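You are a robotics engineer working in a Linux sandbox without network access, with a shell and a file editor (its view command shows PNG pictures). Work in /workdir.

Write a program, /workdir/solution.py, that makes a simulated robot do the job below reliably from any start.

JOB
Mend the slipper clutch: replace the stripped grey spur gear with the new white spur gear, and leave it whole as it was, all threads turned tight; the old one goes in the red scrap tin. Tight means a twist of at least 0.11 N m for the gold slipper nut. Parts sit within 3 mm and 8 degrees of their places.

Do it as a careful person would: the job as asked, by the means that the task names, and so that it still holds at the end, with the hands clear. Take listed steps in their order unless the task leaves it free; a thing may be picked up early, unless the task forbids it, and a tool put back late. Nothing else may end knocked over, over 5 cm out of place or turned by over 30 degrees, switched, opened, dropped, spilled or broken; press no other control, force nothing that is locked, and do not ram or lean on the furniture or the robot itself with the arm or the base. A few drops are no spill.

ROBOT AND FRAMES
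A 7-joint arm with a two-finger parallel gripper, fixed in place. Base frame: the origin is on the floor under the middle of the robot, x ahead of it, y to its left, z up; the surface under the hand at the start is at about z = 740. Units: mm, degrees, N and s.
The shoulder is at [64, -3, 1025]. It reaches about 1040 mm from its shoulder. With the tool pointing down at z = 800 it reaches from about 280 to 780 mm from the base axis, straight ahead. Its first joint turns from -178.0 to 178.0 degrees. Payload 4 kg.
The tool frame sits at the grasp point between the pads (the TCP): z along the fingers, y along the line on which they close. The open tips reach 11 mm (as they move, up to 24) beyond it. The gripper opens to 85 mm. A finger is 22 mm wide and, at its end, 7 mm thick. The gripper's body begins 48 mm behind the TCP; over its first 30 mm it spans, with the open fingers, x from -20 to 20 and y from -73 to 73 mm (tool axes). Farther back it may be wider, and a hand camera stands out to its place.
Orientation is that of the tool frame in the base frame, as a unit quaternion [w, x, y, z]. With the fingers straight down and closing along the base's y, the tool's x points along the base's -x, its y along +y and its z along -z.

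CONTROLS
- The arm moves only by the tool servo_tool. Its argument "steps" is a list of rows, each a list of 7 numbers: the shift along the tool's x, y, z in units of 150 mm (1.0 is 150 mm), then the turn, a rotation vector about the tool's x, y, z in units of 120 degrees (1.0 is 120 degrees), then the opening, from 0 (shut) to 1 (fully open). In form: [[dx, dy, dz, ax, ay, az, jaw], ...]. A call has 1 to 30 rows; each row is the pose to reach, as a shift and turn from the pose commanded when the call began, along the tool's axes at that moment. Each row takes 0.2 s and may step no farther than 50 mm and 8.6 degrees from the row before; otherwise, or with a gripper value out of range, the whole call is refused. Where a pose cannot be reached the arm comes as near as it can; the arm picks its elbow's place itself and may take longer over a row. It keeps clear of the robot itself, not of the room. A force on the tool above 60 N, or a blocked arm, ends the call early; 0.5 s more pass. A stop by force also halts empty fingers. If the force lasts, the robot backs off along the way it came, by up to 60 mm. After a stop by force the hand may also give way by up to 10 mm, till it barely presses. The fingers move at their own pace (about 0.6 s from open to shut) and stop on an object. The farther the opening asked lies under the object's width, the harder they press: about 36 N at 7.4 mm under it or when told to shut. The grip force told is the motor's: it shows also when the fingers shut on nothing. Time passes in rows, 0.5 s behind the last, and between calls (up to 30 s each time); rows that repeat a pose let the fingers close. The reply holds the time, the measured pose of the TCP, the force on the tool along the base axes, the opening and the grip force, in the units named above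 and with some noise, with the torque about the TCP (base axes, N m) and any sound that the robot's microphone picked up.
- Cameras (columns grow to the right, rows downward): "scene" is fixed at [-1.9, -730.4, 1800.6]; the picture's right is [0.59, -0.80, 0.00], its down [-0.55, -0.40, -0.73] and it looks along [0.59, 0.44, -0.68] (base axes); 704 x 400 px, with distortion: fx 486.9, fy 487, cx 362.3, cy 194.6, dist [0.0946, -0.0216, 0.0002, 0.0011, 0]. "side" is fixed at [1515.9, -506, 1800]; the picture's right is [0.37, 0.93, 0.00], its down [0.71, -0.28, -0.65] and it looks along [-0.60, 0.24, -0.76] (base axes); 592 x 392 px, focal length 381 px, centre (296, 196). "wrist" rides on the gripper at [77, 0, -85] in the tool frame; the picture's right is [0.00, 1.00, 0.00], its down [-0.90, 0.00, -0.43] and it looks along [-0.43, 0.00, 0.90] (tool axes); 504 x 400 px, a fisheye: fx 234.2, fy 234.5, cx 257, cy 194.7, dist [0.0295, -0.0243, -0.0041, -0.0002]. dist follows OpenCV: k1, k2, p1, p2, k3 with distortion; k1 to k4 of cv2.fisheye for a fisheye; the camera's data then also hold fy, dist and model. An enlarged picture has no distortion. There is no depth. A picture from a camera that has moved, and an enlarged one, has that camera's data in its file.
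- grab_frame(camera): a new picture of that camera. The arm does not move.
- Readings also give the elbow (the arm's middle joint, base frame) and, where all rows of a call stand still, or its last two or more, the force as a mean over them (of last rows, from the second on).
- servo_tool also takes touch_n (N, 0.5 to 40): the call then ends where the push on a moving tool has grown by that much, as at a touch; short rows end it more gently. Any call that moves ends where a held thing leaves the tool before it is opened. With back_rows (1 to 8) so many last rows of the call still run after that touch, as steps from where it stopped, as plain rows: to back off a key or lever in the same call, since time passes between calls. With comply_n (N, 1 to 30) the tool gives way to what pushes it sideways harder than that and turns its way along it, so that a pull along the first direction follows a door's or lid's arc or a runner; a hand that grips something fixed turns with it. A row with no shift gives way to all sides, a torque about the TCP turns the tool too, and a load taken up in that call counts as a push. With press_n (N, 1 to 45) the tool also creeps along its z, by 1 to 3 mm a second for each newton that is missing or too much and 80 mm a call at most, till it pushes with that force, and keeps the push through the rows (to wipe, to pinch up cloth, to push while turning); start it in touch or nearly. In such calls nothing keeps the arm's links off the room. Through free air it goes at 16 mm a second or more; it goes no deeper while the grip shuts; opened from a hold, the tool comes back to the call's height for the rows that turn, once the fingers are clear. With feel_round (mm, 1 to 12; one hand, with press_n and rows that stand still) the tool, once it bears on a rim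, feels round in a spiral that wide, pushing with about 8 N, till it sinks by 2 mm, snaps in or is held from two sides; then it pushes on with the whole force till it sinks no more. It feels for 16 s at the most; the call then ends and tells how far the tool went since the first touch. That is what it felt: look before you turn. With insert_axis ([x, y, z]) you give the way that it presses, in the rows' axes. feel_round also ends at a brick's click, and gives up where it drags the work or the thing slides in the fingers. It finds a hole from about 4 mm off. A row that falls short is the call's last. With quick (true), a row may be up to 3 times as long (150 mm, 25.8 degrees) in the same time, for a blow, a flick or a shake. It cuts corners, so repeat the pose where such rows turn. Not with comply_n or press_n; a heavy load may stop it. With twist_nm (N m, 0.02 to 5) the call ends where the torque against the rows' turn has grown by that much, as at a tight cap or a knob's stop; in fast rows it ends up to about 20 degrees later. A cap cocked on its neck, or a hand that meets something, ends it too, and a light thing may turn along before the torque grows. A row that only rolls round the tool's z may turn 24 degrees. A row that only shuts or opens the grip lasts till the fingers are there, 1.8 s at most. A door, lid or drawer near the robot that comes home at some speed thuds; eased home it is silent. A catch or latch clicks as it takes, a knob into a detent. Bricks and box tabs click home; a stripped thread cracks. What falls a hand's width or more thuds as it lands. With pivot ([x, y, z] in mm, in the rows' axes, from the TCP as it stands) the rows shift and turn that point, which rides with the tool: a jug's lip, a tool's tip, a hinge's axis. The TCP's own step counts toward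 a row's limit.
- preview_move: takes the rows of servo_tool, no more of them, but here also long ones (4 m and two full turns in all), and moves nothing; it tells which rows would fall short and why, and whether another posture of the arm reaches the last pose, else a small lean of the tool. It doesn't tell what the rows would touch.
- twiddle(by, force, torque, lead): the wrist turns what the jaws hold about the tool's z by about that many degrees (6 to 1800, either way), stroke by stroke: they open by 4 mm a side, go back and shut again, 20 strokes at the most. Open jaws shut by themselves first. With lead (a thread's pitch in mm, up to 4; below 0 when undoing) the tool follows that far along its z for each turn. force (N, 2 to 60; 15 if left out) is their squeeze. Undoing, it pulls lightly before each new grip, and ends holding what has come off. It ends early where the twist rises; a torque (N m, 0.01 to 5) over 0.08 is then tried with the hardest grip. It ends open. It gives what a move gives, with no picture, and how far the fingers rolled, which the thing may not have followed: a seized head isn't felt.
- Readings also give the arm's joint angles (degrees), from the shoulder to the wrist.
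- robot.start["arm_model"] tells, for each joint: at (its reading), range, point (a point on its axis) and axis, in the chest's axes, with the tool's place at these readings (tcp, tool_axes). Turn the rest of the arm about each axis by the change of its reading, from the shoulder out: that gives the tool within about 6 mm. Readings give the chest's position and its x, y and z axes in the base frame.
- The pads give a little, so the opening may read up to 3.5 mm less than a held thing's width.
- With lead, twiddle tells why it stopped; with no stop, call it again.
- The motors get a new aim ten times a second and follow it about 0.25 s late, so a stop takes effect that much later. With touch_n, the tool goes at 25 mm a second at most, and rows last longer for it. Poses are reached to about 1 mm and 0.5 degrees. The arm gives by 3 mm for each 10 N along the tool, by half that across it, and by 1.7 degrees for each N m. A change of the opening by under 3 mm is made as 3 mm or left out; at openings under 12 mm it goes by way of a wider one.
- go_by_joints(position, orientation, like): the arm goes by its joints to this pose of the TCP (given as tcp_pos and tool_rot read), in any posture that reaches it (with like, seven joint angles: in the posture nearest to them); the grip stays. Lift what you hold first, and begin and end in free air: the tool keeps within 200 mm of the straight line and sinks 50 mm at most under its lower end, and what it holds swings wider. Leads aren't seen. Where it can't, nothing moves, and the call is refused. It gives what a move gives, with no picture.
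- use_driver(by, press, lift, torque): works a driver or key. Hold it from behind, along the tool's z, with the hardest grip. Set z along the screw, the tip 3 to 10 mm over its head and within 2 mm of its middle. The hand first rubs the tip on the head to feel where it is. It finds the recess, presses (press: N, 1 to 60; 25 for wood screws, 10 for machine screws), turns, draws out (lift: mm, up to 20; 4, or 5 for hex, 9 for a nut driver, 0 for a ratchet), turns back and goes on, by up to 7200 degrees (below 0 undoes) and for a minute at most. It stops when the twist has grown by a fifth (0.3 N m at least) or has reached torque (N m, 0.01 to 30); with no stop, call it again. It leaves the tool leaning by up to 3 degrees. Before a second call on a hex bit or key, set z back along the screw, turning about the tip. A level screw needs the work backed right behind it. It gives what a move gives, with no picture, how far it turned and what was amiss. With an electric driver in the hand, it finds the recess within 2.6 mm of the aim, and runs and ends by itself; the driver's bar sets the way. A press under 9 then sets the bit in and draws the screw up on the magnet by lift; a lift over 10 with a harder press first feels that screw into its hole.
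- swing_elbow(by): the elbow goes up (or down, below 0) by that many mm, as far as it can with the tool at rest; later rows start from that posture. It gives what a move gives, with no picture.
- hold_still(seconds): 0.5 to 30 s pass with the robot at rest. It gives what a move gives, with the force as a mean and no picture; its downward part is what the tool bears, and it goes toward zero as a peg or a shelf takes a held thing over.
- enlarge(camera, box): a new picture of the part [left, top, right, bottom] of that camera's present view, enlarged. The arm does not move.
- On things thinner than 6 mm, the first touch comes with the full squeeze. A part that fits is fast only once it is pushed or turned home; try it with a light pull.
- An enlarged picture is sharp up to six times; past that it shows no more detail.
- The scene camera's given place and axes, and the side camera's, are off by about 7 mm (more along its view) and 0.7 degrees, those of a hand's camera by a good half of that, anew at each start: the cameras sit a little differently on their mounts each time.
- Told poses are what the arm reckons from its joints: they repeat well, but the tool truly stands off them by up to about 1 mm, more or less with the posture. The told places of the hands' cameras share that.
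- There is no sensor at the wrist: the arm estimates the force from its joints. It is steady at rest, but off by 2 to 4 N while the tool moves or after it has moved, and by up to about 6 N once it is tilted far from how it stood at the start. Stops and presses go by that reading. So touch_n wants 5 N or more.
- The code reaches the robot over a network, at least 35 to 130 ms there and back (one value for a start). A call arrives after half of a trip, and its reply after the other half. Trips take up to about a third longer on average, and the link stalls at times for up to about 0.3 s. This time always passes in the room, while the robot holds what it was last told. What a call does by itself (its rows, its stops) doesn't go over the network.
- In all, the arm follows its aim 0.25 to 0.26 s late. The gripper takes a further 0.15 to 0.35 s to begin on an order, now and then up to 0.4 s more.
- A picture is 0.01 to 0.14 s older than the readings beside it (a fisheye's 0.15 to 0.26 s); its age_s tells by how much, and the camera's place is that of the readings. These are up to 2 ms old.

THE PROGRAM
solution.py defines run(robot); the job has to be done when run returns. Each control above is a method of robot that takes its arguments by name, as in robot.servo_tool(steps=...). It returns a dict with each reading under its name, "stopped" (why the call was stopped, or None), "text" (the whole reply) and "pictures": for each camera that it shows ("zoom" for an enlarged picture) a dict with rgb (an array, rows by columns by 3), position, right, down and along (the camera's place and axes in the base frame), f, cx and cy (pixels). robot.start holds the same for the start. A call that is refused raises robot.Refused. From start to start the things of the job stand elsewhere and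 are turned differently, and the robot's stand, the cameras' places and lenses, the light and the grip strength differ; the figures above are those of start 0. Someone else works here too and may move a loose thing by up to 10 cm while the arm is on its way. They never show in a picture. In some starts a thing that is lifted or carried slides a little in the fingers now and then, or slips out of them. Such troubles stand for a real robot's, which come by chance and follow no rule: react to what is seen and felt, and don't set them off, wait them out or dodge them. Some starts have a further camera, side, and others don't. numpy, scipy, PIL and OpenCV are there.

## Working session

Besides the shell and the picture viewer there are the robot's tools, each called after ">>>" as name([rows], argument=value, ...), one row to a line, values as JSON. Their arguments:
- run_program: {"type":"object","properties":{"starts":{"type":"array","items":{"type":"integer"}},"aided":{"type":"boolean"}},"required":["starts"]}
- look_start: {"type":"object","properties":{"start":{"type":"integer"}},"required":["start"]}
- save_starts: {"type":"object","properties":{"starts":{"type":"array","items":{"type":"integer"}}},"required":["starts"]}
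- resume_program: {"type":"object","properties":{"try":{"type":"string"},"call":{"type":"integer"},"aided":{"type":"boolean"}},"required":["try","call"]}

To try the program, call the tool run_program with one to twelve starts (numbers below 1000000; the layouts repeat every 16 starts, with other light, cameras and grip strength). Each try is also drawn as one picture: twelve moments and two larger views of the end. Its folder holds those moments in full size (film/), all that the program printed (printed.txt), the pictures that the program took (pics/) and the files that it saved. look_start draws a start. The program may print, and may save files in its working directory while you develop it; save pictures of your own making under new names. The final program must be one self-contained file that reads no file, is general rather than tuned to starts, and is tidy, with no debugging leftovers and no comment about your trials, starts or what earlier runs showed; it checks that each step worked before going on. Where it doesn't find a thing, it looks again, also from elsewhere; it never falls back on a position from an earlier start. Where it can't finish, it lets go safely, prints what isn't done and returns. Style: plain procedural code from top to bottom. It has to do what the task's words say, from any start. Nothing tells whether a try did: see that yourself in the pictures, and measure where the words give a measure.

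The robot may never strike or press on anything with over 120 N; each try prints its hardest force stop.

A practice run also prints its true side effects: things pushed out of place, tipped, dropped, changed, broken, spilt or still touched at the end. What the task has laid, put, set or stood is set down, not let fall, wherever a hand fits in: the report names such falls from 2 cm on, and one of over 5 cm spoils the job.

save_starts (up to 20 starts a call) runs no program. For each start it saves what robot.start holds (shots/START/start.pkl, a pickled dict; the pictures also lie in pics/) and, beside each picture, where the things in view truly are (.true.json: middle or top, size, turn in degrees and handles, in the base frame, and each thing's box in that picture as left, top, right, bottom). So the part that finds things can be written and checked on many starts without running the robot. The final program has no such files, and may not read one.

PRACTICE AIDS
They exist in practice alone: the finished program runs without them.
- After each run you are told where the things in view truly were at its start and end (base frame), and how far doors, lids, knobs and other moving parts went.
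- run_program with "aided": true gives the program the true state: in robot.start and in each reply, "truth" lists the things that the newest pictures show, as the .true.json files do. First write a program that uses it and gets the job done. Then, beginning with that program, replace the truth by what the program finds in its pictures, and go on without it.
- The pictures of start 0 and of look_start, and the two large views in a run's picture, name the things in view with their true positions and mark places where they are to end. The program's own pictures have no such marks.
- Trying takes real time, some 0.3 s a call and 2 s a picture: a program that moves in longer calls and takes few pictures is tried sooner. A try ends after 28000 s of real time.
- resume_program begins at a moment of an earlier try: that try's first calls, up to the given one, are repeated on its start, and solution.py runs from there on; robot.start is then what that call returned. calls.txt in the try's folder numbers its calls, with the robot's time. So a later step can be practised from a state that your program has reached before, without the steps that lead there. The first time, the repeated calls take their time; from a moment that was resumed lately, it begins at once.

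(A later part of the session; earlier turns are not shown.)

```bash
cd /workdir && cat src/40_motion* src/50_find* src/60_room*
```

```text
# ---------------------------------------------------------------- the arm

def pointing_down(yaw, lean=0.0):
    return Rotation.from_euler('ZY', [yaw, -lean], degrees=True).as_matrix() @ np.diag([1.0, -1.0, -1.0])


def hand_yaw():
    return float(np.degrees(np.arctan2(S['tool'][1, 0], S['tool'][0, 0])))


def bearing(xy):
    return float(np.degrees(np.arctan2(xy[1] - S['axis'][1], xy[0] - S['axis'][0])))


def within_reach(xy, limit):
    offset = np.asarray(xy[:2]) - S['axis']
    return S['axis'] + offset * min(1.0, limit / np.linalg.norm(offset))


def note(reply, adopt=True):
    """Keep a reply's readings; adopt: the pose that the arm aims at is now the one that it has."""
    w, x, y, z = reply['tool_rot']
    S.update(reply=reply, tcp=np.array(reply['tcp_pos'], float), tool=Rotation.from_quat([x, y, z, w]).as_matrix())
    S['heard'] += str(reply.get('heard') or '')
    if adopt:
        S.update(aim=S['tcp'].copy(), aim_tool=S['tool'].copy(), landings=1)
    return reply


def fell_short(reply):
    return any(key.startswith('out of reach') for key in reply)


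def servo(rows, **options):
    """Run rows of shift (mm) and turn (degrees), and keep track of the pose that the arm aims at.

    Each move lands a little off its aim, so the aim is reckoned from the rows and only averaged with the readings.
    """
    steps = [[*(np.asarray(row[:3]) / 150).tolist(), *(np.asarray(row[3:]) / 120).tolist(), S['jaw'] / 85] for row in rows]
    reply = S['robot'].servo_tool(steps=steps, **options)
    adopt = bool(reply['stopped']) or fell_short(reply) or 'press_n' in options
    note(reply, adopt)
    if not adopt:
        S['aim'] = S['aim'] + S['aim_tool'] @ rows[-1][:3]
        S['aim_tool'] = S['aim_tool'] @ Rotation.from_rotvec(rows[-1][3:], degrees=True).as_matrix()
        if np.linalg.norm(reply['wrist_force']) < 5 and np.linalg.norm(rows[-1][:3]) > 1.5 and 'touch_n' not in options:
            S['landings'] = min(S['landings'] + 1, 6) if np.linalg.norm(S['tcp'] - S['aim']) < 3 else 1
            S['aim'] += (S['tcp'] - S['aim']) / S['landings']
            off = Rotation.from_matrix(S['aim_tool'].T @ S['tool']).as_rotvec()
            S['aim_tool'] = S['aim_tool'] @ Rotation.from_rotvec(off / S['landings']).as_matrix()
    return reply


def move(point, step=40.0, **options):
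    """Go straight to a point and to the yaw and lean that are set, step mm a row. True if nothing stopped the arm."""
    tool = pointing_down(S['yaw'], S['lean'])
    while True:
        shift = S['aim_tool'].T @ (np.asarray(point, float) - S['aim'])
        turn = Rotation.from_matrix(S['aim_tool'].T @ tool).as_rotvec(degrees=True)
        count = max(1, int(np.ceil(max(np.linalg.norm(shift) / step, np.linalg.norm(turn) / 8))))
        reply = servo([np.r_[shift, turn] * (i + 1) / count for i in range(min(count, 30))], **options)
        if reply['stopped'] or count <= 30 or fell_short(reply):
            return not reply['stopped']


def rise(z, **options):
    return S['aim'][2] > z - 2 or move([*S['aim'][:2], z], **options)


def feel_down(point, force, step=1.0):
    """Feel down to just past a point, and again after an early touch. Gives how far over the point the hand stays."""
    stalls = 0
    while S['tcp'][2] > point[2] + 1 and stalls < 2:
        last = S['tcp'][2]
        move(np.asarray(point) - [0, 0, 2.5], step=step, touch_n=force)
        stalls = stalls + 1 if S['tcp'][2] > last - 1 else 0
    return S['tcp'][2] - point[2]


def feel_round():
    """Let the held part feel for the shaft. True once the shaft is in its hole."""
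    return 'two sides' in (servo([np.zeros(6)] * 2, press_n=8, feel_round=5)['stopped'] or '')


def wrist_angle(xy, yaw):
    """What the last joint would read with the hand over xy at that yaw."""
    return wrap(S['reply']['joint angles'][6] + yaw - hand_yaw() - bearing(xy) + bearing(S['tcp']))


def straighten():
    """Bring a leaning hand upright, where it can be so."""
    if S['lean']:
        S['lean'] = 0.0
        move([*within_reach(S['aim'], REACH - 30), S['aim'][2]])


def travel(xy, yaw, z=TRAVEL_Z, lean=0.0):
    """Go up, turn the hand the way that its last joint allows, and go over xy at the height z."""
    if lean or S['lean'] or apart(S['aim'], xy) > 20 or abs(wrap(yaw - hand_yaw())) > 10:
        if not rise(z, step=30):
            return False
        if S['tcp'][2] < min(z, TRAVEL_Z) - 12:
            raise RuntimeError('the hand does not come up')
    straighten()
    roll = S['reply']['joint angles'][6] - wrist_angle(xy, yaw) - wrap(bearing(xy) - bearing(S['tcp']))
    S['yaw'] = yaw
    count = int(np.ceil(abs(roll) / 20))
    if count > 1 and servo([[0, 0, 0, 0, 0, roll * (i + 1) / count] for i in range(count)])['stopped']:
        return False
    S['lean'] = lean
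    if apart(S['aim'], xy) > 20 and S['aim'][2] > z + 2:
        if not move([*xy[:2], min(S['aim'][2], max(z, TRAVEL_Z + 25))]):
            return False
    return move([*xy[:2], z])


def set_fingers(opening):
    S['jaw'] = float(opening)
    return servo([np.zeros(6)])['finger_gap']


def twiddle(**options):
    reply = note(S['robot'].twiddle(**options))
    S['yaw'] = hand_yaw()
    S['jaw'] = 0.0 if reply['gripper_force'] > 3 else min(85.0, reply['finger_gap'])
    return reply['stopped'] or ''


def look(point, radius, settle=True):
    """An enlarged picture from the hand's camera of what lies within radius of a point."""
    if settle:
        note(S['robot'].hold_still(seconds=0.5), adopt=False)
    lens = S['lens']
    carry = S['tool'] @ lens['tool'].T
    lens = corrected(dict(lens, position=S['tcp'] + carry @ (lens['position'] - lens['tcp']), tool=S['tool'],
                          **{key: carry @ lens[key] for key in ('right', 'down', 'along')}), S['mount'])
    rows, columns = lens['rgb'].shape[:2]
    half = int(np.clip(lens['f'] * np.arctan(radius / np.linalg.norm(point[:3] - lens['position'])), 42, 150))
    u, v = np.clip(project(lens, point[:3]), half, [columns - half, rows - half]).astype(int).tolist()
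    reply = S['robot'].enlarge(camera='wrist', box=[u - half, v - half, u + half, v + half])
    return corrected(dict(reply['pictures']['zoom'], tool=S['tool']), S['mount'])


def wide_look():
    note(S['robot'].hold_still(seconds=0.5), adopt=False)
    reply = S['robot'].grab_frame(camera='wrist')
    return corrected(dict(reply['pictures']['wrist'], tool=S['tool']), S['mount'])


# ---------------------------------------------------------------- finding things

def find_board():
    """Find the blue board in the pictures at hand, go over it and make sure from there."""
    robot = S['robot']
    for attempt in range(2):
        for camera in ('wrist', 'scene', 'side'):
            if camera not in robot.start['pictures']:
                continue
            pic = (robot.grab_frame(camera=camera) if attempt else robot.start)['pictures'][camera]
            board, contrast = match(pic, tone(pic, 'board'), 'board', [250, 0, BOARD_Z, 0], 800, 8, 200, 40, np.arange(-90, 90, 5))
            if contrast < 0.3:
                continue
            if spin(S['axis'] - board[:2], -board[3])[1] > 0:
                board[3] += 180
            xy = within_reach(beside(board, -150, -20), 600)
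            x, y, z, w = Rotation.from_matrix(pointing_down(board[3])).as_quat().tolist()
            like = [bearing(xy), 30, 0, 80, 0, 70, float(wrap(board[3] - bearing(xy)))]
            try:
                note(robot.go_by_joints(position=[*xy.tolist(), SURVEY_Z + 40], orientation=[w, x, y, z], like=like))
            except robot.Refused:
                travel(xy, board[3], max(S['aim'][2], SURVEY_Z + 40))
            S['yaw'] = board[3]
            if measure_board(board):
                return
            rise(SURVEY_Z + 40)
    raise RuntimeError('the blue board is not found')


def measure_board(guess):
    travel(within_reach(beside(guess, -110, 0), 610), guess[3], SURVEY_Z)
    board = see_board(wide_look(), guess)
    if board is not None:
        S['board'] = board
    return board is not None


def level(name, xy):
    """The height of what a loose part at xy stands on."""
    x, y = seen_from(S['gearbox'], xy)
    if abs(x - 7) < 43 and abs(y) < 31:
        return max([MOUNT_Z + 2] + [part['seat'] + part['height'] for part in PARTS.values()
                                    if MOUNT_Z < part['seat'] < PARTS[name]['seat'] and part['radius'] > np.hypot(x, y)])
    if abs(x) < 65 and abs(y) < 45:
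        return BASE_Z
    x, y = seen_from(S['board'], xy)
    if apart((x, y), BOSS) < 11:
        return BOSS_Z
    return BOARD_Z if abs(y) < 110 and (abs(x) < 240 or x < -270) else TABLE_Z


def see(name, pic, guess, reach):
    """A thing's place in a picture, within reach of a guess; or None."""
    if name == 'gearbox':
        heights = (0,) if S['mount'].any() else (-12, -6, 0, 6, 12, 18)
        place, contrast = max((closely(pic, 'red', 'mount', guess + [0, 0, up, 0], reach, 5, 3, np.arange(-12, 13, 3)) for up in heights),
                              key=lambda found: found[1])
        covered = sample(pic, tone(pic, 'red'), grid(place, 0, 0, 12, 12, place[2])).mean() < 0.3
        return np.r_[place[:2], MOUNT_Z, place[3]] if contrast > 0.35 and covered else None
    if name == 'tin':
        place, contrast = closely(pic, 'red', 'tin', guess, reach, 14, 6, np.arange(-90, 90, 6), res=0.5)
        return place if contrast > 0.6 else None
    if name == 'cover':
        return see_lettering(pic, guess, reach)
    if 'gear' in name:
        found = see_pads(name, pic, guess, reach)
        return None if found is None else found[0]
    place, contrast = closely(pic, PARTS[name]['colour'], name, guess, reach, 14, 3)
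    return place if contrast > 0.55 else None


def likely_pixels(name, pic):
    """Where a thing may show in a picture: the gearbox mid-board, a loose thing around it, clear of the fingers."""
    def hull(*points):
        return cv2.convexHull(project(pic, np.vstack(points)).astype(np.int32))

    mask = np.zeros(pic['rgb'].shape[:2], np.uint8)
    if name == 'gearbox':
        return cv2.fillConvexPoly(mask, hull(grid(S['board'], 0, 0, 130, 110, MOUNT_Z)), 1)
    area = (0, -35, 265, 170) if name in ('nut', 'spring') else (-50, -10, 340, 210)
    cv2.fillConvexPoly(mask, hull(grid(S['board'], *area, BOARD_Z)), 1)
    mask[int(project(pic, S['tcp'] + S['tool'] @ [11, 0, 22])[1]):] = 0
    return cv2.fillConvexPoly(mask, hull(grid(S['gearbox'], 8, 0, 48, 36, MOUNT_Z), grid(S['gearbox'], 0, 0, 17, 17, 868)), 0)


def survey(name, near=None):
    """Look for a thing: first over a point near which it should be, then from other sides, last on the gearbox. Or None."""
    board = S['board']
    shape, colour, radius, turns = {
        'gearbox': ('mount', 'red', 52, np.arange(-40, 41, 8)),
        'tin': ('tin', 'red', 60, np.arange(-90, 90, 10)),
        'cover': ('cover', 'black', 41, np.arange(-180, 180, 15)),
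    }.get(name) or (name, PARTS[name]['colour'], PARTS[name]['radius'], (0,))
    z = MOUNT_Z if name == 'gearbox' else BOARD_Z
    spots = [beside(board, x, y) for x, y in ((-110, 0), (0, -60), (-200, -70), (-130, 60), (110, -60), (60, 60), (-60, -140))]
    for xy, reach in ([] if near is None else [(near, 115)]) + [(spot, 200) for spot in spots]:
        travel(within_reach(xy, 610), board[3], SURVEY_Z)
        pic = wide_look()
        image = tone(pic, colour) * likely_pixels(name, pic)
        for _ in range(5):
            guess, contrast = match(pic, image, shape, [*xy[:2], z, board[3]], reach, 1.2, 5 if name == 'gearbox' else 40, 5, turns)
            if contrast < 0.28:
                break
            u, v = project(pic, guess[:3]).astype(int).tolist()
            cv2.circle(image, (u, v), int(0.8 * radius * pic['f'] / (pic['position'][2] - z)) + 3, 0.0, -1)
            guess[2] = level(name, guess) if name in PARTS else z
            place = see(name, look(guess, radius + 30, settle=False), guess, 15)
            if place is not None:
                return place
    if name not in PARTS or not over_gearbox():
        return None
    middle = np.r_[beside(S['gearbox'], 7, 0), MOUNT_Z + 8, S['gearbox'][3]]
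    return see(name, look(middle, 65, settle=False), middle, 45)


def find(name, near=None):
    S[name] = survey(name, near)
    if S[name] is None:
        raise RuntimeError(f'the {name} is not found')


def locate(name):
    """Measure a loose part's place from straight above; where it has gone from there, look for it. Gives the picture."""
    part, yaw = PARTS[name], S['board'][3]
    for _ in range(5):
        place = S[name]
        travel(within_reach(place[:2] - spin([CAMERA_OFFSET, 0], yaw), REACH - 10), yaw, max(TRAVEL_Z, place[2] + 90))
        pic = look(place + [0, 0, part['height'], 0], part['radius'] + 25)
        seen = see(name, pic, place, 15)
        if seen is None:
            find(name, place)
            continue
        S[name] = np.r_[seen[:2], level(name, seen), seen[3]]
        if np.linalg.norm(S[name][:3] - place[:3]) < 10:
            return pic
    raise RuntimeError(f'the {name} is not seen clearly')


def calibrate():
    """Measure how the hand's camera sits on its mount, from the new gear's pads seen from several sides."""
    for _ in range(3):
        find('new gear')
        gear = S['new gear']
        low = gear[2] + 60 if apart(gear, S['gearbox']) > 160 else TRAVEL_Z
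        views = []
        for x, y, z, turn in ((0, 0, TRAVEL_Z + 10, 0), (-40, 45, low + 50, 0), (0, 0, low, -70), (0, 0, low, 0), (0, 0, low, 110)):
            S['yaw'] = S['board'][3] + turn
            point = [*(gear[:2] + spin([x, y], S['board'][3])), z]
            move(point) if views else travel(point, S['yaw'], z)
            pic = look(gear, 42)
            found = see_pads('new gear', pic, gear, 25)
            if found is None:
                break
            gear[3] = found[0][3]
            if not views:
                gear = found[0]
            views.append((pic, project(pic, found[1])))
        else:
            top = gear[2] + PARTS['new gear']['height']
            fit = least_squares(mount_errors, np.r_[np.zeros(6), gear[:2], top, gear[3]], args=(views, top))
            if np.sqrt(np.mean(fit.fun ** 2)) < 3:
                S['mount'] = fit.x[:6]
                S['new gear'] = np.array([fit.x[6], fit.x[7], gear[2], fit.x[9]])
                return
    raise RuntimeError('the new gear is not seen clearly')


def mount_errors(values, views, top):
    """How far the pads lie from where a mount (6 values) and a gear (x, y, z, yaw) would put them, in usual errors."""
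    pads = np.c_[spin(circle(PAD_CIRCLE, corners=6), values[9]) + values[6:8], np.full(6, values[8])]
    errors = [values[:3] / 4, values[3:6] / 0.4, [(values[8] - top) / 0.5]]
    for pic, pixels in views:
        off = (project(corrected(pic, values[:6]), pads) - pixels) * np.linalg.norm(pads[0] - pic['position']) / pic['f']
        errors += [off.mean(0) / 0.15, (off - off.mean(0)).ravel() / 0.025]
    return np.concatenate(errors)


def over_gearbox(z=TRAVEL_Z + 10):
    """Bring the hand over the shaft and measure the gearbox's place from there. False if the arm was stopped."""
    for _ in range(4):
        box = S['gearbox']
        if not travel(box, box[3], z):
            return False
        place = see('gearbox', look(np.r_[beside(box, 12, 0), MOUNT_Z], 62), box, 25)
        if place is None:
            find('gearbox')
            continue
        S['gearbox'] = place
        if apart(place, box) < 8 and abs(wrap(place[3] - box[3])) < 5:
            return True
    raise RuntimeError('the gearbox is not seen clearly')


def on_shaft(name):
    """Where a part belongs."""
    box = S['gearbox']
    return np.array([box[0], box[1], PARTS[name]['seat'], box[3]])


def off_seat(name):
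    """How far from its place on the shaft a part is seen; one that sits high is seen off to the side."""
    over_gearbox()
    place = on_shaft(name)
    pic = look(place + [0, 0, PARTS[name]['height'], 0], 38, settle=False)
    if name == 'spring':
        seen, contrast = match(pic, 1 - tone(pic, 'purple'), name, place, 3, 0.2, 2, 2)
        seen = seen if contrast > 0.35 else None
    else:
        seen = see(name, pic, place, 10)
    return np.inf if seen is None else apart(seen, place)


# ---------------------------------------------------------------- room for the hand

def footprint(name):
    """A part's middle along its own x, and its half length and half width."""
    return (7, 34, 27) if name == 'cover' else (0, PARTS[name]['radius'], PARTS[name]['radius'])


def things_around(skip):
    """Points spread over the tops of all things but one."""
    points = [grid(S['board'], *box) for box in FIXTURES] + [grid(S['gearbox'], *box) for box in GEARBOX]
    points += [grid(place, 0, 0, 25, 25, 800) for place in S['blocked']]
    if skip != 'tin':
        points.append(grid(S['tin'], 0, 0, 45, 40, 778))
    for name, part in PARTS.items():
        if name != skip and S.get(name) is not None:
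            x, half_length, half_width = footprint(name)
            points.append(grid(S[name], x, 0, half_length, half_width, S[name][2] + part['height']))
    return np.vstack(points)


def hand_boxes(name, lean):
    """The hand, open for a part, as boxes (x, half length, half width, bottom) from the middle of its fingertips."""
    half = opening_for(name) / 2
    fingers = [(0, 11, half + 9, -1.5), (0, 14, half + 24, 12), (0, 14, 62, 30)]
    knuckles = [(0, 20, 73, up) for up in (45, 70)]
    wrist = [(0, 46, 46, up) for up in range(95, 350, 30)]
    camera = [(75, 30, 38, up) for up in (85, 115)]
    c, s = np.cos(np.radians(lean)), np.sin(np.radians(lean))
    return [(x * c - (up + 15) * s, half_length * c + 15 * abs(s), half_width, up * c + x * s - (half_length - 11) * abs(s))
            for x, half_length, half_width, up in fingers + knuckles + (wrist if lean else wrist[:1]) + camera]


def clearance(points, place, yaw, boxes):
    """The least sideways distance from the points to boxes that stand over a place."""
    x, y = spin(points[:, :2] - place[:2], -yaw).T
    least = 99.0
    for middle, half_length, half_width, bottom in boxes:
        high = points[:, 2] > place[2] + bottom
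        if high.any():
            gaps = np.maximum([abs(x[high] - middle) - half_length, abs(y[high]) - half_width], 0)
            least = min(least, np.hypot(*gaps).min())
    return least


def opening_for(name):
    return PARTS[name]['width'] + 14


def tips_over(name, place):
    """Where the fingertips are when they grip a part at a place."""
    return np.r_[place[:2], max(place[2] + PARTS[name]['grip'] - FINGER_LENGTH, min(place[2], BOARD_Z + 4) - 1)]


def best_yaw(name, tips, yaws, lean=0.0, skip=None):
    """Of the yaws, in the order of liking, the first that leaves the hand good room around a part, or else the roomiest."""
    points = things_around(skip or name)
    points = points[np.linalg.norm(points[:, :2] - tips[:2], axis=1) > PARTS[name]['radius']]
    yaws = [yaw for yaw in yaws if abs(wrist_angle(tips, yaw)) < 165] or yaws
    room = [min(clearance(points, tips, yaw, hand_boxes(name, lean)), 8) for yaw in yaws]
    return yaws[int(np.argmax(room))]


def parking(name, lean=0.0):
    """The freest place for a part near the gearbox, on the board or just before it; its yaw is that of the hand.

    A leaning hand has its room out over the table's front edge.
    """
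    board = S['board']
    points = things_around(name)
    middle, half_length, half_width = footprint(name)
    boxes = hand_boxes(name, lean) + [(middle, half_length + 4, half_width + 4, min(FINGER_LENGTH - PARTS[name]['grip'], 0) - 1)]
    busy = [S['tin']] + ([] if S.get('new gear') is None else [S['new gear']])
    spots = [(x, y) for x in range(-200, 101, 6) for y in (*range(-90, 91, 6), -142)] + ([BOSS] if 'gear' in name else [])
    best, best_worth = None, -np.inf
    for x, y in spots:
        xy = beside(board, x, y)
        z, distance = level(name, xy), apart(xy, S['axis'])
        liking = (0.04 * min(*(apart(xy, other) for other in busy), 70 + half_length) - 0.02 * np.hypot(x, y)
                  - 0.03 * max(x, 0) - 0.02 * max(y, 0) - 0.05 * max(distance - 600, 0) - (8 if y < -110 else 0))
        for turn in (np.sign(lean) * 90,) if lean else (0, -90, 90, 180):
            across = spin([[middle - half_length, half_width], [middle + half_length, -half_width]], turn)[:, 1] + y
            if (liking + 10 > best_worth and (abs(across).max() < 100 or abs(across + 142).max() < 20) and z <= BOSS_Z
                    and 340 < distance < REACH - 5 and abs(wrist_angle(xy, board[3] + turn)) < 160):
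                room = clearance(points, tips_over(name, [*xy, z]), board[3] + turn, boxes)
                worth = liking + min(room, 10) - (20 if room < 2 else 0) - 0.01 * abs(turn)
                if worth > best_worth:
                    best, best_worth = np.array([*xy, z, board[3] + turn]), worth
    if best is None:
        raise RuntimeError(f'there is no room for the {name}')
    return best
```

```bash
cd /workdir && cat src/70_job*; cat dev/knock.py; cat dev/hook.py dev/trace.py; cat sm.sh lg.sh
```

```text
# ---------------------------------------------------------------- holding parts

def holding(name):
    return S['jaw'] == 0 and abs(S['reply']['finger_gap'] - PARTS[name]['width']) < 3.5


def carry_z(name):
    return max(TRAVEL_Z, SHAFT_TOP + 18 + PARTS[name]['grip'])


def tcp_over(tips, ahead=0.0):
    """Where the TCP has to be for the fingertips to come down to a point, which then lies that far ahead of their middle."""
    c, s = np.cos(np.radians(S['lean'])), np.sin(np.radians(S['lean']))
    return tips + [*spin([-ahead - FINGER_LENGTH * s, 0], S['yaw']), FINGER_LENGTH * c + 11 * abs(s)]


def grip(name, place, ahead=0.0):
    """Close the fingers on a part, and remember how it sits in them, as a place in the hand's axes."""
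    S['jaw'] = opening_for(name)
    point = tcp_over(tips_over(name, place), ahead)
    move(point + [0, 0, 28], step=25)
    for step in (5, 2):
        if S['tcp'][2] > point[2] + 2:
            move(point, step=step, touch_n=12)
    if S['tcp'][2] < point[2] + 5:
        set_fingers(0)
    if not holding(name):
        set_fingers(opening_for(name))
        return False
    S['held'] = np.array([seen_from([*S['tcp'], hand_yaw()], place)[0], 0, place[2] - S['tcp'][2], wrap(place[3] - hand_yaw())])
    S['gripped_at'] = S['held'][2]
    return True


def let_go(name, spare=9):
    set_fingers(PARTS[name]['width'] + spare)
    rise(S['tcp'][2] + 30, step=6)


def lift(name, z):
    """Lift the held part, unless the gearbox's weight comes with it. True if it is held at the end."""
    start = S['aim'].copy()
    rise(start[2] + 8, step=2)
    if S['reply']['wrist_force'][2] < -8 and apart(start, S['gearbox']) < 50:
        move(start, step=2)
        let_go(name)
    return holding(name) and rise(z, step=4) and holding(name)


def slid(name):
    """Measure how the held part sits now. Gives how far it has slid along the fingers: endless if it is gone.

    The camera looks in at a slant, so a part that has slid up or down is seen ahead of its place or behind it.
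    """
    if not holding(name):
        return np.inf
    hand, held = np.r_[S['tcp'], hand_yaw()], S['held']
    if name != 'spring':
        guess = np.r_[beside(hand, held[0], 0), hand[2:] + held[2:]]
        pic = look(guess + [0, 0, PARTS[name]['height'], 0], 36, settle=False)
        seen = see(name, pic, guess, 14)
        if seen is not None:
            eye, depth = seen_from(hand, pic['position'])[0], pic['position'][2] - guess[2] - PARTS[name]['height']
            held[2] += depth * (1 - (eye - held[0]) / (eye - seen_from(hand, seen)[0]))
            held[3] = wrap(seen[3] - hand[3])
    return abs(held[2] - S['gripped_at'])


def tcp_for(place, floor):
    """Where the TCP has to be for the held part to be at a place, as far as a floor under the fingertips allows."""
    return np.r_[place[:2] - spin(S['held'][:2], S['yaw']), max(place[2] - S['held'][2], floor + FINGER_LENGTH - 2)]


def take_off(name):
    """Take a part off the shaft."""
    S['jaw'] = opening_for(name)
    if not (over_gearbox() and grip(name, on_shaft(name))):
        return False
    if name == 'nut':
        if not any('come off' in twiddle(by=-1800, lead=-PITCH, force=30) for _ in range(4)):
            return False
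        S['held'][0] = seen_from([*S['tcp'], hand_yaw()], S['gearbox'])[0]
    return lift(name, carry_z(name) - 10)


def pick_up(name, yaws):
    """Take a close look at a loose part that stands as it should, and pick it up."""
    part, place = PARTS[name], S[name]
    S['jaw'] = opening_for(name)
    if not (travel(place, best_yaw(name, tips_over(name, place), yaws)) and move([*place[:2], place[2] + part['grip'] + 45])):
        return False
    seen = see(name, look(place + [0, 0, part['height'] / 2, 0], part['radius'] + 25), place, 15)
    return seen is not None and apart(seen, place) < 6 and grip(name, seen) and lift(name, S['tcp'][2] + 16)


def move_leaning(name, yaws, first, second, ahead):
    """Grip a loose part with the hand at one lean and set it down with the hand at another, which tips it by as much."""
    place, goal = S[name], parking(name, second)
    S['jaw'] = opening_for(name)
    if (travel(place, best_yaw(name, tips_over(name, place), yaws, first), lean=first) and grip(name, place, ahead)
            and lift(name, S['tcp'][2] + 16) and travel(goal, goal[3], carry_z(name), second)):
        point = tcp_over(tips_over(name, goal), ahead * np.cos(np.radians(second)))
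        move(point + [0, 0, 35], step=20)
        move(point + [0, 0, 12], step=5, touch_n=12)
        feel_down(point - [0, 0, 2], 6)
        let_go(name, 14)
        S[name] = goal


def fetch(name):
    """Pick a loose part up. One that lies on its side or face is stood up first, and one that is far off brought near."""
    turns = np.array([0, 180, 30, -30, 60, -60, 90, -90, 120, -120, 150, -150])
    for _ in range(8):
        pic = locate(name)
        place = S[name]
        axis = see_fallen(name, pic, place) if name in SMALL else None
        if apart(place, S['axis']) > REACH + 90:
            raise RuntimeError(f'the {name} is out of reach')
        if apart(place, S['axis']) > REACH:
            move_leaning(name, bearing(place) + np.array([0, 25, -25]), LEAN_FAR, LEAN_FAR, -5)
        elif axis is None:
            if pick_up(name, (S['board'][3] if 'gear' in name else place[3]) + turns):
                S[name] = None
                return True
            turns = np.roll(turns, -2)
        elif name != 'plate':
            move_leaning(name, axis + np.array([0, 180]), 0, LEAN_BACK, -5)
        elif pick_up(name, place[3] + turns) and park(name, LEAN_OVER):
            move_leaning(name, [S['board'][3] - 90], LEAN_OVER, LEAN_BACK, 8)
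        if holding(name):
            return False
    raise RuntimeError(f'the {name} cannot be picked up')


# ---------------------------------------------------------------- putting parts down

def park(name, room_to_lean=0.0):
    """Set the held part down on a free place of the board."""
    part = PARTS[name]
    for tries_left in (3, 2, 1, 0):
        place = parking(name, room_to_lean)
        if not (travel(place, place[3], carry_z(name)) and move(tcp_for(place, place[2]) + [0, 0, 55])):
            return False
        note(S['robot'].hold_still(seconds=0.5), adopt=False)
        if slid(name) == np.inf:
            return False
        point = tcp_for(place, place[2])
        move(point + [0, 0, 12], step=5, touch_n=12)
        high = feel_down(point, 5)
        if not holding(name):
            return False
        if high < (10 if name == 'spring' else 5) or not tries_left:
            break
        S['blocked'].append(place)
    let_go(name)
    rise(point[2] + 45)
    place[3] += S['held'][3]
    S[name] = see(name, look(place + [0, 0, part['height'] / 2, 0], part['radius'] + 25), place, 15)
    return S[name] is not None


def over_tin():
    """Bring the hand beside the tin, with the fingers along its length, and measure it. False if the arm was stopped."""
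    for _ in range(4):
        tin = S['tin']
        yaws = tin[3] + 90 + np.array([0, 180, 20, -20, 160, 200, 35, -35, 145, 215])
        yaws = sorted(yaws, key=lambda yaw: abs(wrap(yaw - tin[3] - 90, 180)) + abs(wrap(yaw - S['board'][3])) / 20)
        yaw = best_yaw('old gear', tin + [0, 0, 2, 0], yaws, skip='tin')
        if not travel(tin[:2] - spin([45, 0], yaw), yaw):
            return False
        seen = see('tin', look(tin + [0, 0, 15, 0], 105), tin, 40)
        if seen is None:
            find('tin', tin)
            continue
        S['tin'] = seen
        if apart(seen, tin) < 10 and abs(wrap(seen[3] - tin[3], 180)) < 12:
            return True
    raise RuntimeError('the tin is not seen clearly')


def in_tin(name):
    if not over_tin():
        return False
    floor = S['tin'] + [0, 0, 4, 0]
    return see(name, look(floor, 50, settle=False), floor, 22) is not None


def scrap(name):
    """Lay the held part in the tin."""
    if not over_tin() or slid(name) == np.inf:
        return False
    point = tcp_for(np.r_[S['tin'][:2], TABLE_Z + 4], TABLE_Z + 4)
    move(point + [0, 0, 70])
    move(point + [0, 0, 40], step=15)
    high = feel_down(point, 5, step=1.5)
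    if high > 22 or not holding(name):
        return False
    let_go(name, 5)
    return in_tin(name)


def ready_over_shaft(name):
    """Bring the held part over the shaft. True if it still sits well in the fingers."""
    return over_gearbox(carry_z(name)) and slid(name) < 6


def slide_on(name):
    """Slide the held part down the shaft to its seat."""
    if not ready_over_shaft(name):
        return False
    place = on_shaft(name)
    if name == 'new gear':
        S['yaw'] = place[3] - wrap(S['held'][3], 60)
    point = tcp_for(place, MOUNT_Z + 4 if name == 'new gear' else place[2])
    move(point + [0, 0, SHAFT_TOP + 10 - place[2]], step=10)
    near_enough = 10 if name == 'spring' else 2
    for _ in range(3):
        if feel_down(point, 8, step=2) < near_enough or not holding(name):
            break
        feel_round()
        point[:2] = S['tcp'][:2]
    if S['tcp'][2] > point[2] + max(near_enough, 5) or not holding(name):
        return False
    let_go(name)
    return off_seat(name) < 1.8


def screw_on(name):
    """Feel the held nut onto the shaft's tip and turn it till two goes running end at the twist asked for."""
    if not ready_over_shaft(name):
        return False
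    tip = tcp_for(np.r_[S['gearbox'][:2], SHAFT_TOP], MOUNT_Z)
    move(tip + [0, 0, 7], step=10)
    feel_down(tip - [0, 0, 4], 5)
    if not (holding(name) and (feel_round() or S['tcp'][2] < tip[2] - 2.2) and holding(name)):
        return False
    tight = 0
    for _ in range(7):
        why = twiddle(by=1080, lead=PITCH, force=30, torque=TWIST)
        tight = tight + 1 if 'torque' in why else 0
        if tight == 2 or 'nothing' in why:
            break
    let_go(name)
    return tight == 2 and off_seat(name) < 1.4


def snap_on(name):
    """Set the held cover on its rim, and push on its top with shut fingers till it is heard to snap home."""
    if not ready_over_shaft(name):
        return False
    place = on_shaft(name)
    S.update(yaw=place[3] - S['held'][3], heard='')
    point = tcp_for(place, MOUNT_Z)
    move(point + [0, 0, 48], step=10)
    move(point + [0, 0, 10], step=4, touch_n=8)
    if feel_down(point, 6) > 5 or not holding(name):
        return False
    let_go(name, 14)
    if off_seat(name) > 4:
        return False
    set_fingers(0)
    top = np.r_[beside(S['gearbox'], 3, 0), place[2] + PARTS[name]['height'] + FINGER_LENGTH]
    move(top + [0, 0, 8], step=10)
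    feel_down(top, 5)
    for force in (30, 38, 45):
        if 'snap' not in S['heard']:
            servo([np.zeros(6)] * 12, press_n=force)
    move(S['aim'] + [0, 0, 35], step=10)
    S['jaw'] = opening_for(name)
    return off_seat(name) < 2 and 'snap' in S['heard']


# ---------------------------------------------------------------- the job

def bring(name, put):
    """Take a part up and put it where it has to go. After a miss, set it down afresh or find it, and try again.

    S[name] is the place where a part lies loose, and None while it is on the shaft or in the hand.
    """
    S['part'] = name
    for attempt in range(6):
        if attempt:
            near = S['tcp'].copy()
            if not (holding(name) and lift(name, carry_z(name)) and park(name)):
                if holding(name):
                    continue
                set_fingers(opening_for(name))
                rise(carry_z(name), step=10)
                if put is scrap and in_tin(name):
                    return
                S[name] = None if off_seat(name) < 5 else survey(name, near)
        if (take_off(name) if S.get(name) is None else fetch(name)) and put(name):
            return
    raise RuntimeError(f'the {name} does not get to its place')


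def get_bearings():
    find_board()
    find('gearbox')
    calibrate()
    measure_board(S['board'])
    find('gearbox')
    find('tin')


def leave():
    """Set down what is held, and take the hand clear."""
    name = S.get('part')
    try:
        if name and holding(name) and lift(name, carry_z(name)):
            park(name)
    except (RuntimeError, S['robot'].Refused) as trouble:
        print('Not set down on a free place:', trouble)
    if name and holding(name):
        feel_down(np.r_[S['aim'][:2], TABLE_Z + FINGER_LENGTH], 6, step=4)
        let_go(name)
    rise(TRAVEL_Z + 35, step=15)


def run(robot):
    S.clear()
    S.update(robot=robot, mount=np.zeros(6), jaw=85.0, lean=0.0, heard='', blocked=[],
             axis=np.array(robot.start['arm_model']['point'][0][:2]))
    note(robot.start)
    S['yaw'] = hand_yaw()
    S['lens'] = dict(robot.start['pictures']['wrist'], tool=S['tool'], tcp=S['tcp'])
    steps = [('cover', park), ('nut', park), ('spring', park), ('plate', park), ('old gear', scrap),
             ('new gear', slide_on), ('plate', slide_on), ('spring', slide_on), ('nut', screw_on), ('cover', snap_on)]
    try:
        get_bearings()
        while steps:
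            bring(*steps[0])
            del steps[0]
        if not in_tin('old gear'):
            find('old gear', S['tin'])
            bring('old gear', scrap)
        print('Done.')
    except (RuntimeError, robot.Refused) as trouble:
        print(f'Not done: {trouble}. Left to do:', ', '.join(f'{name} ({put.__name__})' for name, put in steps) or 'old gear (scrap)')
    leave()


_bring = bring
def bring(name, put):
    _bring(name, put)
    if put.__name__ == 'park' and name in SMALL:
        _log('KNOCK', name)
        S['part'] = name
        locate(name)
        if name == 'plate':
            if pick_up(name, S[name][3] + np.array([0, 180, 30, -30, 90, -90])) and park(name, LEAN_OVER):
                move_leaning(name, [S['board'][3] - 90], LEAN_OVER, LEAN_BACK, 8)
        else:
            move_leaning(name, S[name][3] + np.array([0, 180, 30, -30, 90, -90]), 0, 68, -5)
        locate(name)
        _log('KNOCKED', name, S['_truth'].get(name))


# ======================= DEV ONLY
import pickle, time as _time
_LOG = open('log.txt', 'w'); _N = [0, 0]; _PICS = []; _LAST = [{}]
np.set_printoptions(precision=2, suppress=True, linewidth=250)
def _log(*a):
    _LOG.write('%6.1f ' % S.get('reply', {}).get('time', 0) + '  ' * _N[1] + ' '.join(str(x) for x in a) + '\n'); _LOG.flush()
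_SHORT = {'new white spur gear': 'new', 'black gear cover': 'cover', 'red scrap tin': 'tin', 'test gearbox': 'box'}
def _truth(reply):
    out = {}
    for t in reply.get('truth') or []:
        n = t['name']
        if 'centre' in t and (n in _SHORT or 'slipper' in n or 'spur' in n or 'plate' in n) and 'leaflet' not in n:
            out[_SHORT.get(n, n.split()[-1] if 'gear' not in n else 'old')] = (*t['centre'], t['yaw'], t['tilt'])
    return out
def _fmt(x):
    if isinstance(x, dict): return '<pic %s>' % x.get('id', '')
    if isinstance(x, np.ndarray) and x.size > 8: return '<arr>'
    if isinstance(x, (list, tuple)): return '[' + ' '.join(_fmt(v) for v in x) + ']'
    if isinstance(x, (float, np.floating)): return '%.2f' % x
    return str(x)
def _trace(name, enter=True):
    f = globals()[name]
    def g(*a, **k):
        args = ' '.join([_fmt(x) for x in a] + ['%s=%s' % (n, _fmt(v)) for n, v in k.items()])
        if enter: _log(name, args); _N[1] += 1
        try: r = f(*a, **k)
        finally:
            if enter: _N[1] -= 1
        _log(('<- ' + name) if enter else name + ' ' + args + ' ->', _fmt(r), ('held ' + _fmt(S['held'])) if name in ('slid', 'grip') and 'held' in S else '', ('mount ' + _fmt(S['mount'])) if name == 'calibrate' else '')
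        return r
    g.__name__ = name; globals()[name] = g
def _keep(name):
    f = globals()[name]
    def g(*a, **k):
        pic = f(*a, **k); pic['id'] = _N[0]; _N[0] += 1
        tr = _truth(_LAST[0])
        cv2.imwrite('v%03d.jpg' % pic['id'], pic['rgb'][:, :, ::-1], [1, 95])
        _PICS.append(dict(pic, rgb=None, tcp=S['tcp'], truth=tr, gap=S['reply']['finger_gap'], mount=S['mount']))
        pickle.dump(_PICS, open('views.pkl', 'wb'))
        old = S.setdefault('_truth', {})
        _log('PIC', pic['id'], 'tcp', S['tcp'], 'yaw %.1f' % hand_yaw(), {n: v for n, v in tr.items() if old.get(n) != v})
        old.update(tr)
        return pic
    globals()[name] = g
_note = note
def note(reply, adopt=True):
    r = _note(reply, adopt)
    if not reply.get('pictures') or reply['stopped']:
        known = ('stopped', 'text', 'time', 'tcp_pos', 'tool_rot', 'wrist_force', 'moment', 'finger_gap', 'gripper_force', 'joint angles', 'elbow', 'chest position', 'chest axes', 'pictures', 'truth', 'arm_model')
        extra = {k: v for k, v in reply.items() if k not in known and 'mean' not in k and 'joints allow' not in k}
        _log('.', S['tcp'], 'yaw %.1f' % hand_yaw(), 'F', reply['wrist_force'], 'gap', reply['finger_gap'], 'q7', reply['joint angles'][6], ('lean %d q %s' % (S['lean'], np.round(reply['joint angles']).astype(int).tolist())) if S.get('lean') else '', reply['stopped'] or '', extra or '')
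    return r
for _n in ('look', 'wide_look'): _keep(_n)
for _n in _TRACE_IN: _trace(_n)
for _n in _TRACE_OUT: _trace(_n, False)
_run = run
def run(robot):
    t = _time.time()
    def spy(f):
        def g(**k):
            _LAST[0] = f(**k); return _LAST[0]
        return g
    robot.enlarge = spy(robot.enlarge); robot.grab_frame = spy(robot.grab_frame)
    try: _run(robot)
    finally: print('sim', S['reply']['time'], 'real', round(_time.time() - t), 'pics', _N[0])

_TRACE_IN = ('find_board', 'survey', 'calibrate', 'over_gearbox', 'off_seat', 'grip', 'slid', 'locate', 'pick_up', 'move_leaning', 'lift', 'take_off', 'park', 'fetch', 'scrap', 'slide_on', 'screw_on', 'snap_on', 'in_tin', 'feel_down', 'feel_round', 'twiddle', 'leave')
_TRACE_OUT = ('see', 'closely', 'see_fallen', 'parking', 'best_yaw')
#!/bin/bash
# short log of a run: sm.sh RUN [width] [from] [to]
awk -v a=${3:-0} -v b=${4:-99999} '$1>=a && $1<=b' runs/$1/log.txt | grep -v ' \. \|closely\|<- survey\|over_gearbox\| slid [a-z ]*$\| off_seat [a-z ]*$\|best_yaw\|<- .* None\| feel_down \[\|twiddle by\|see gearbox.*\] $\| grip [a-z ]* \[\| lift \|<- locate\|<- lift True' | sed -E 's/<pic ([0-9]+)> \[[^]]*\]/p\1/; s/ +/ /g; s/\.0([,)])/\1/g' | grep -v 'PIC.*{}' | cut -c1-${2:-170}
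#!/bin/bash
# full log of a stretch: lg.sh RUN from to [width]
awk -v a=$2 -v b=$3 '$1>=a && $1<=b' runs/$1/log.txt | grep -v closely | sed -E 's/ +/ /g; s/\{.stopped in.*//; s/; the commanded.*//; s/the force on the tool changed by as much as was asked/touch/; s/\.0([,)])/\1/g' | cut -c1-${4:-220}
```

```bash
cd /workdir && ls runs | tail -12; ./sm.sh 024_start140 170 | tail -n 110
```

```text
023_start132
023_start133
023_start134
023_start135
023_start136
023_start137
024_start140
024_start141
024_start142
024_start143
024_start144
024_start145
 180.4 see cover p77 15 -> None 
 180.4 see cover p78 15 -> None 
 180.4 see cover p79 15 -> None 
 180.4 see cover p80 15 -> None 
 184.7 see cover p82 15 -> None 
 184.7 see cover p83 15 -> None 
 187.7 see cover p85 15 -> None 
 191.1 see cover p87 15 -> None 
 191.1 see cover p88 15 -> None 
 191.1 see cover p89 15 -> None 
 196.5 see gearbox p90 25 -> [703.18 49.29 818. -45.25] 
 196.5 see cover p91 45 -> None 
 196.5 take_off cover
 199.1 see gearbox p92 25 -> [703.21 49.26 818. -45.22] 
 205.1 <- grip False held [ 0.55 0. -50.91 0.12] 
 205.1 <- take_off False 
 209.5 see gearbox p93 25 -> [703.39 49.43 818. -45.26] 
 209.5 see cover p94 10 -> None 
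 209.5 survey cover [702.6 49.2 867.2]
 215.6 see cover p97 15 -> None 
 215.6 see cover p98 15 -> None 
 215.6 see cover p99 15 -> None 
 215.6 see cover p100 15 -> None 
 215.6 see cover p101 15 -> None 
 219.5 see cover p103 15 -> None 
 219.5 see cover p104 15 -> None 
 223.0 see cover p106 15 -> None 
 223.0 see cover p107 15 -> None 
 223.0 see cover p108 15 -> None 
 223.0 see cover p109 15 -> None 
 226.6 see cover p111 15 -> None 
 226.6 see cover p112 15 -> None 
 226.6 see cover p113 15 -> None 
 226.6 see cover p114 15 -> None 
 226.6 see cover p115 15 -> None 
 230.9 see cover p117 15 -> None 
 230.9 see cover p118 15 -> None 
 233.9 see cover p120 15 -> None 
 236.6 see cover p122 15 -> None 
 236.6 see cover p123 15 -> None 
 236.6 see cover p124 15 -> None 
 241.2 see gearbox p125 25 -> [703.33 49.35 818. -45.27] 
 241.2 see cover p126 45 -> None 
 241.2 take_off cover
 243.7 see gearbox p127 25 -> [703.35 49.38 818. -45.23] 
 249.8 <- grip False held [ 0.55 0. -50.91 0.12] 
 249.8 <- take_off False 
 254.2 see gearbox p128 25 -> [703.34 49.3 818. -45.24] 
 254.2 see cover p129 10 -> None 
 254.2 survey cover [703.1 49.4 867.6]
 260.2 see cover p132 15 -> None 
 260.2 see cover p133 15 -> None 
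 260.2 see cover p134 15 -> None 
 260.2 see cover p135 15 -> None 
 260.2 see cover p136 15 -> None 
 264.2 see cover p138 15 -> None 
 264.2 see cover p139 15 -> None 
 267.8 see cover p141 15 -> None 
 267.8 see cover p142 15 -> None 
 267.8 see cover p143 15 -> None 
 267.8 see cover p144 15 -> None 
 267.8 see cover p145 15 -> None 
 271.5 see cover p147 15 -> None 
 271.5 see cover p148 15 -> None 
 271.5 see cover p149 15 -> None 
 271.5 see cover p150 15 -> None 
 275.7 see cover p152 15 -> None 
 275.7 see cover p153 15 -> None 
 278.9 see cover p155 15 -> None 
 281.6 see cover p157 15 -> None 
 281.6 see cover p158 15 -> None 
 281.6 see cover p159 15 -> None 
 286.1 see gearbox p160 25 -> [702.99 49.37 818. -45.21] 
 286.1 see cover p161 45 -> None 
 286.1 take_off cover
 288.6 see gearbox p162 25 -> [703.05 49.32 818. -45.27] 
 293.9 <- grip False held [ 0.55 0. -50.91 0.12] 
 293.9 <- take_off False 
 298.3 see gearbox p163 25 -> [703.01 49.32 818. -45.19] 
 298.3 see cover p164 10 -> None 
 298.3 survey cover [703.2 49.2 867.8]
 304.4 see cover p167 15 -> None 
 304.4 see cover p168 15 -> None 
 304.4 see cover p169 15 -> None 
 304.4 see cover p170 15 -> None 
 304.4 see cover p171 15 -> None 
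 308.2 see cover p173 15 -> None 
 308.2 see cover p174 15 -> None 
 311.8 see cover p176 15 -> None 
 311.8 see cover p177 15 -> None 
 311.8 see cover p178 15 -> None 
 311.8 see cover p179 15 -> None 
 315.5 see cover p181 15 -> None 
 315.5 see cover p182 15 -> None 
 315.5 see cover p183 15 -> None 
 315.5 see cover p184 15 -> None 
 315.5 see cover p185 15 -> None 
 320.1 see cover p187 15 -> None 
 320.1 see cover p188 15 -> None 
 323.1 see cover p190 15 -> None 
 326.0 see cover p192 15 -> None 
 326.0 see cover p193 15 -> None 
 326.0 see cover p194 15 -> None 
 330.5 see gearbox p195 25 -> [703.2 49.5 818. -45.2] 
 330.5 see cover p196 45 -> None 
 330.5 take_off cover
 333.0 see gearbox p197 25 -> [703.22 49.56 818. -45.19] 
 338.5 <- grip False held [ 0.55 0. -50.91 0.12] 
 338.5 <- take_off False 
 338.5 leave 
```

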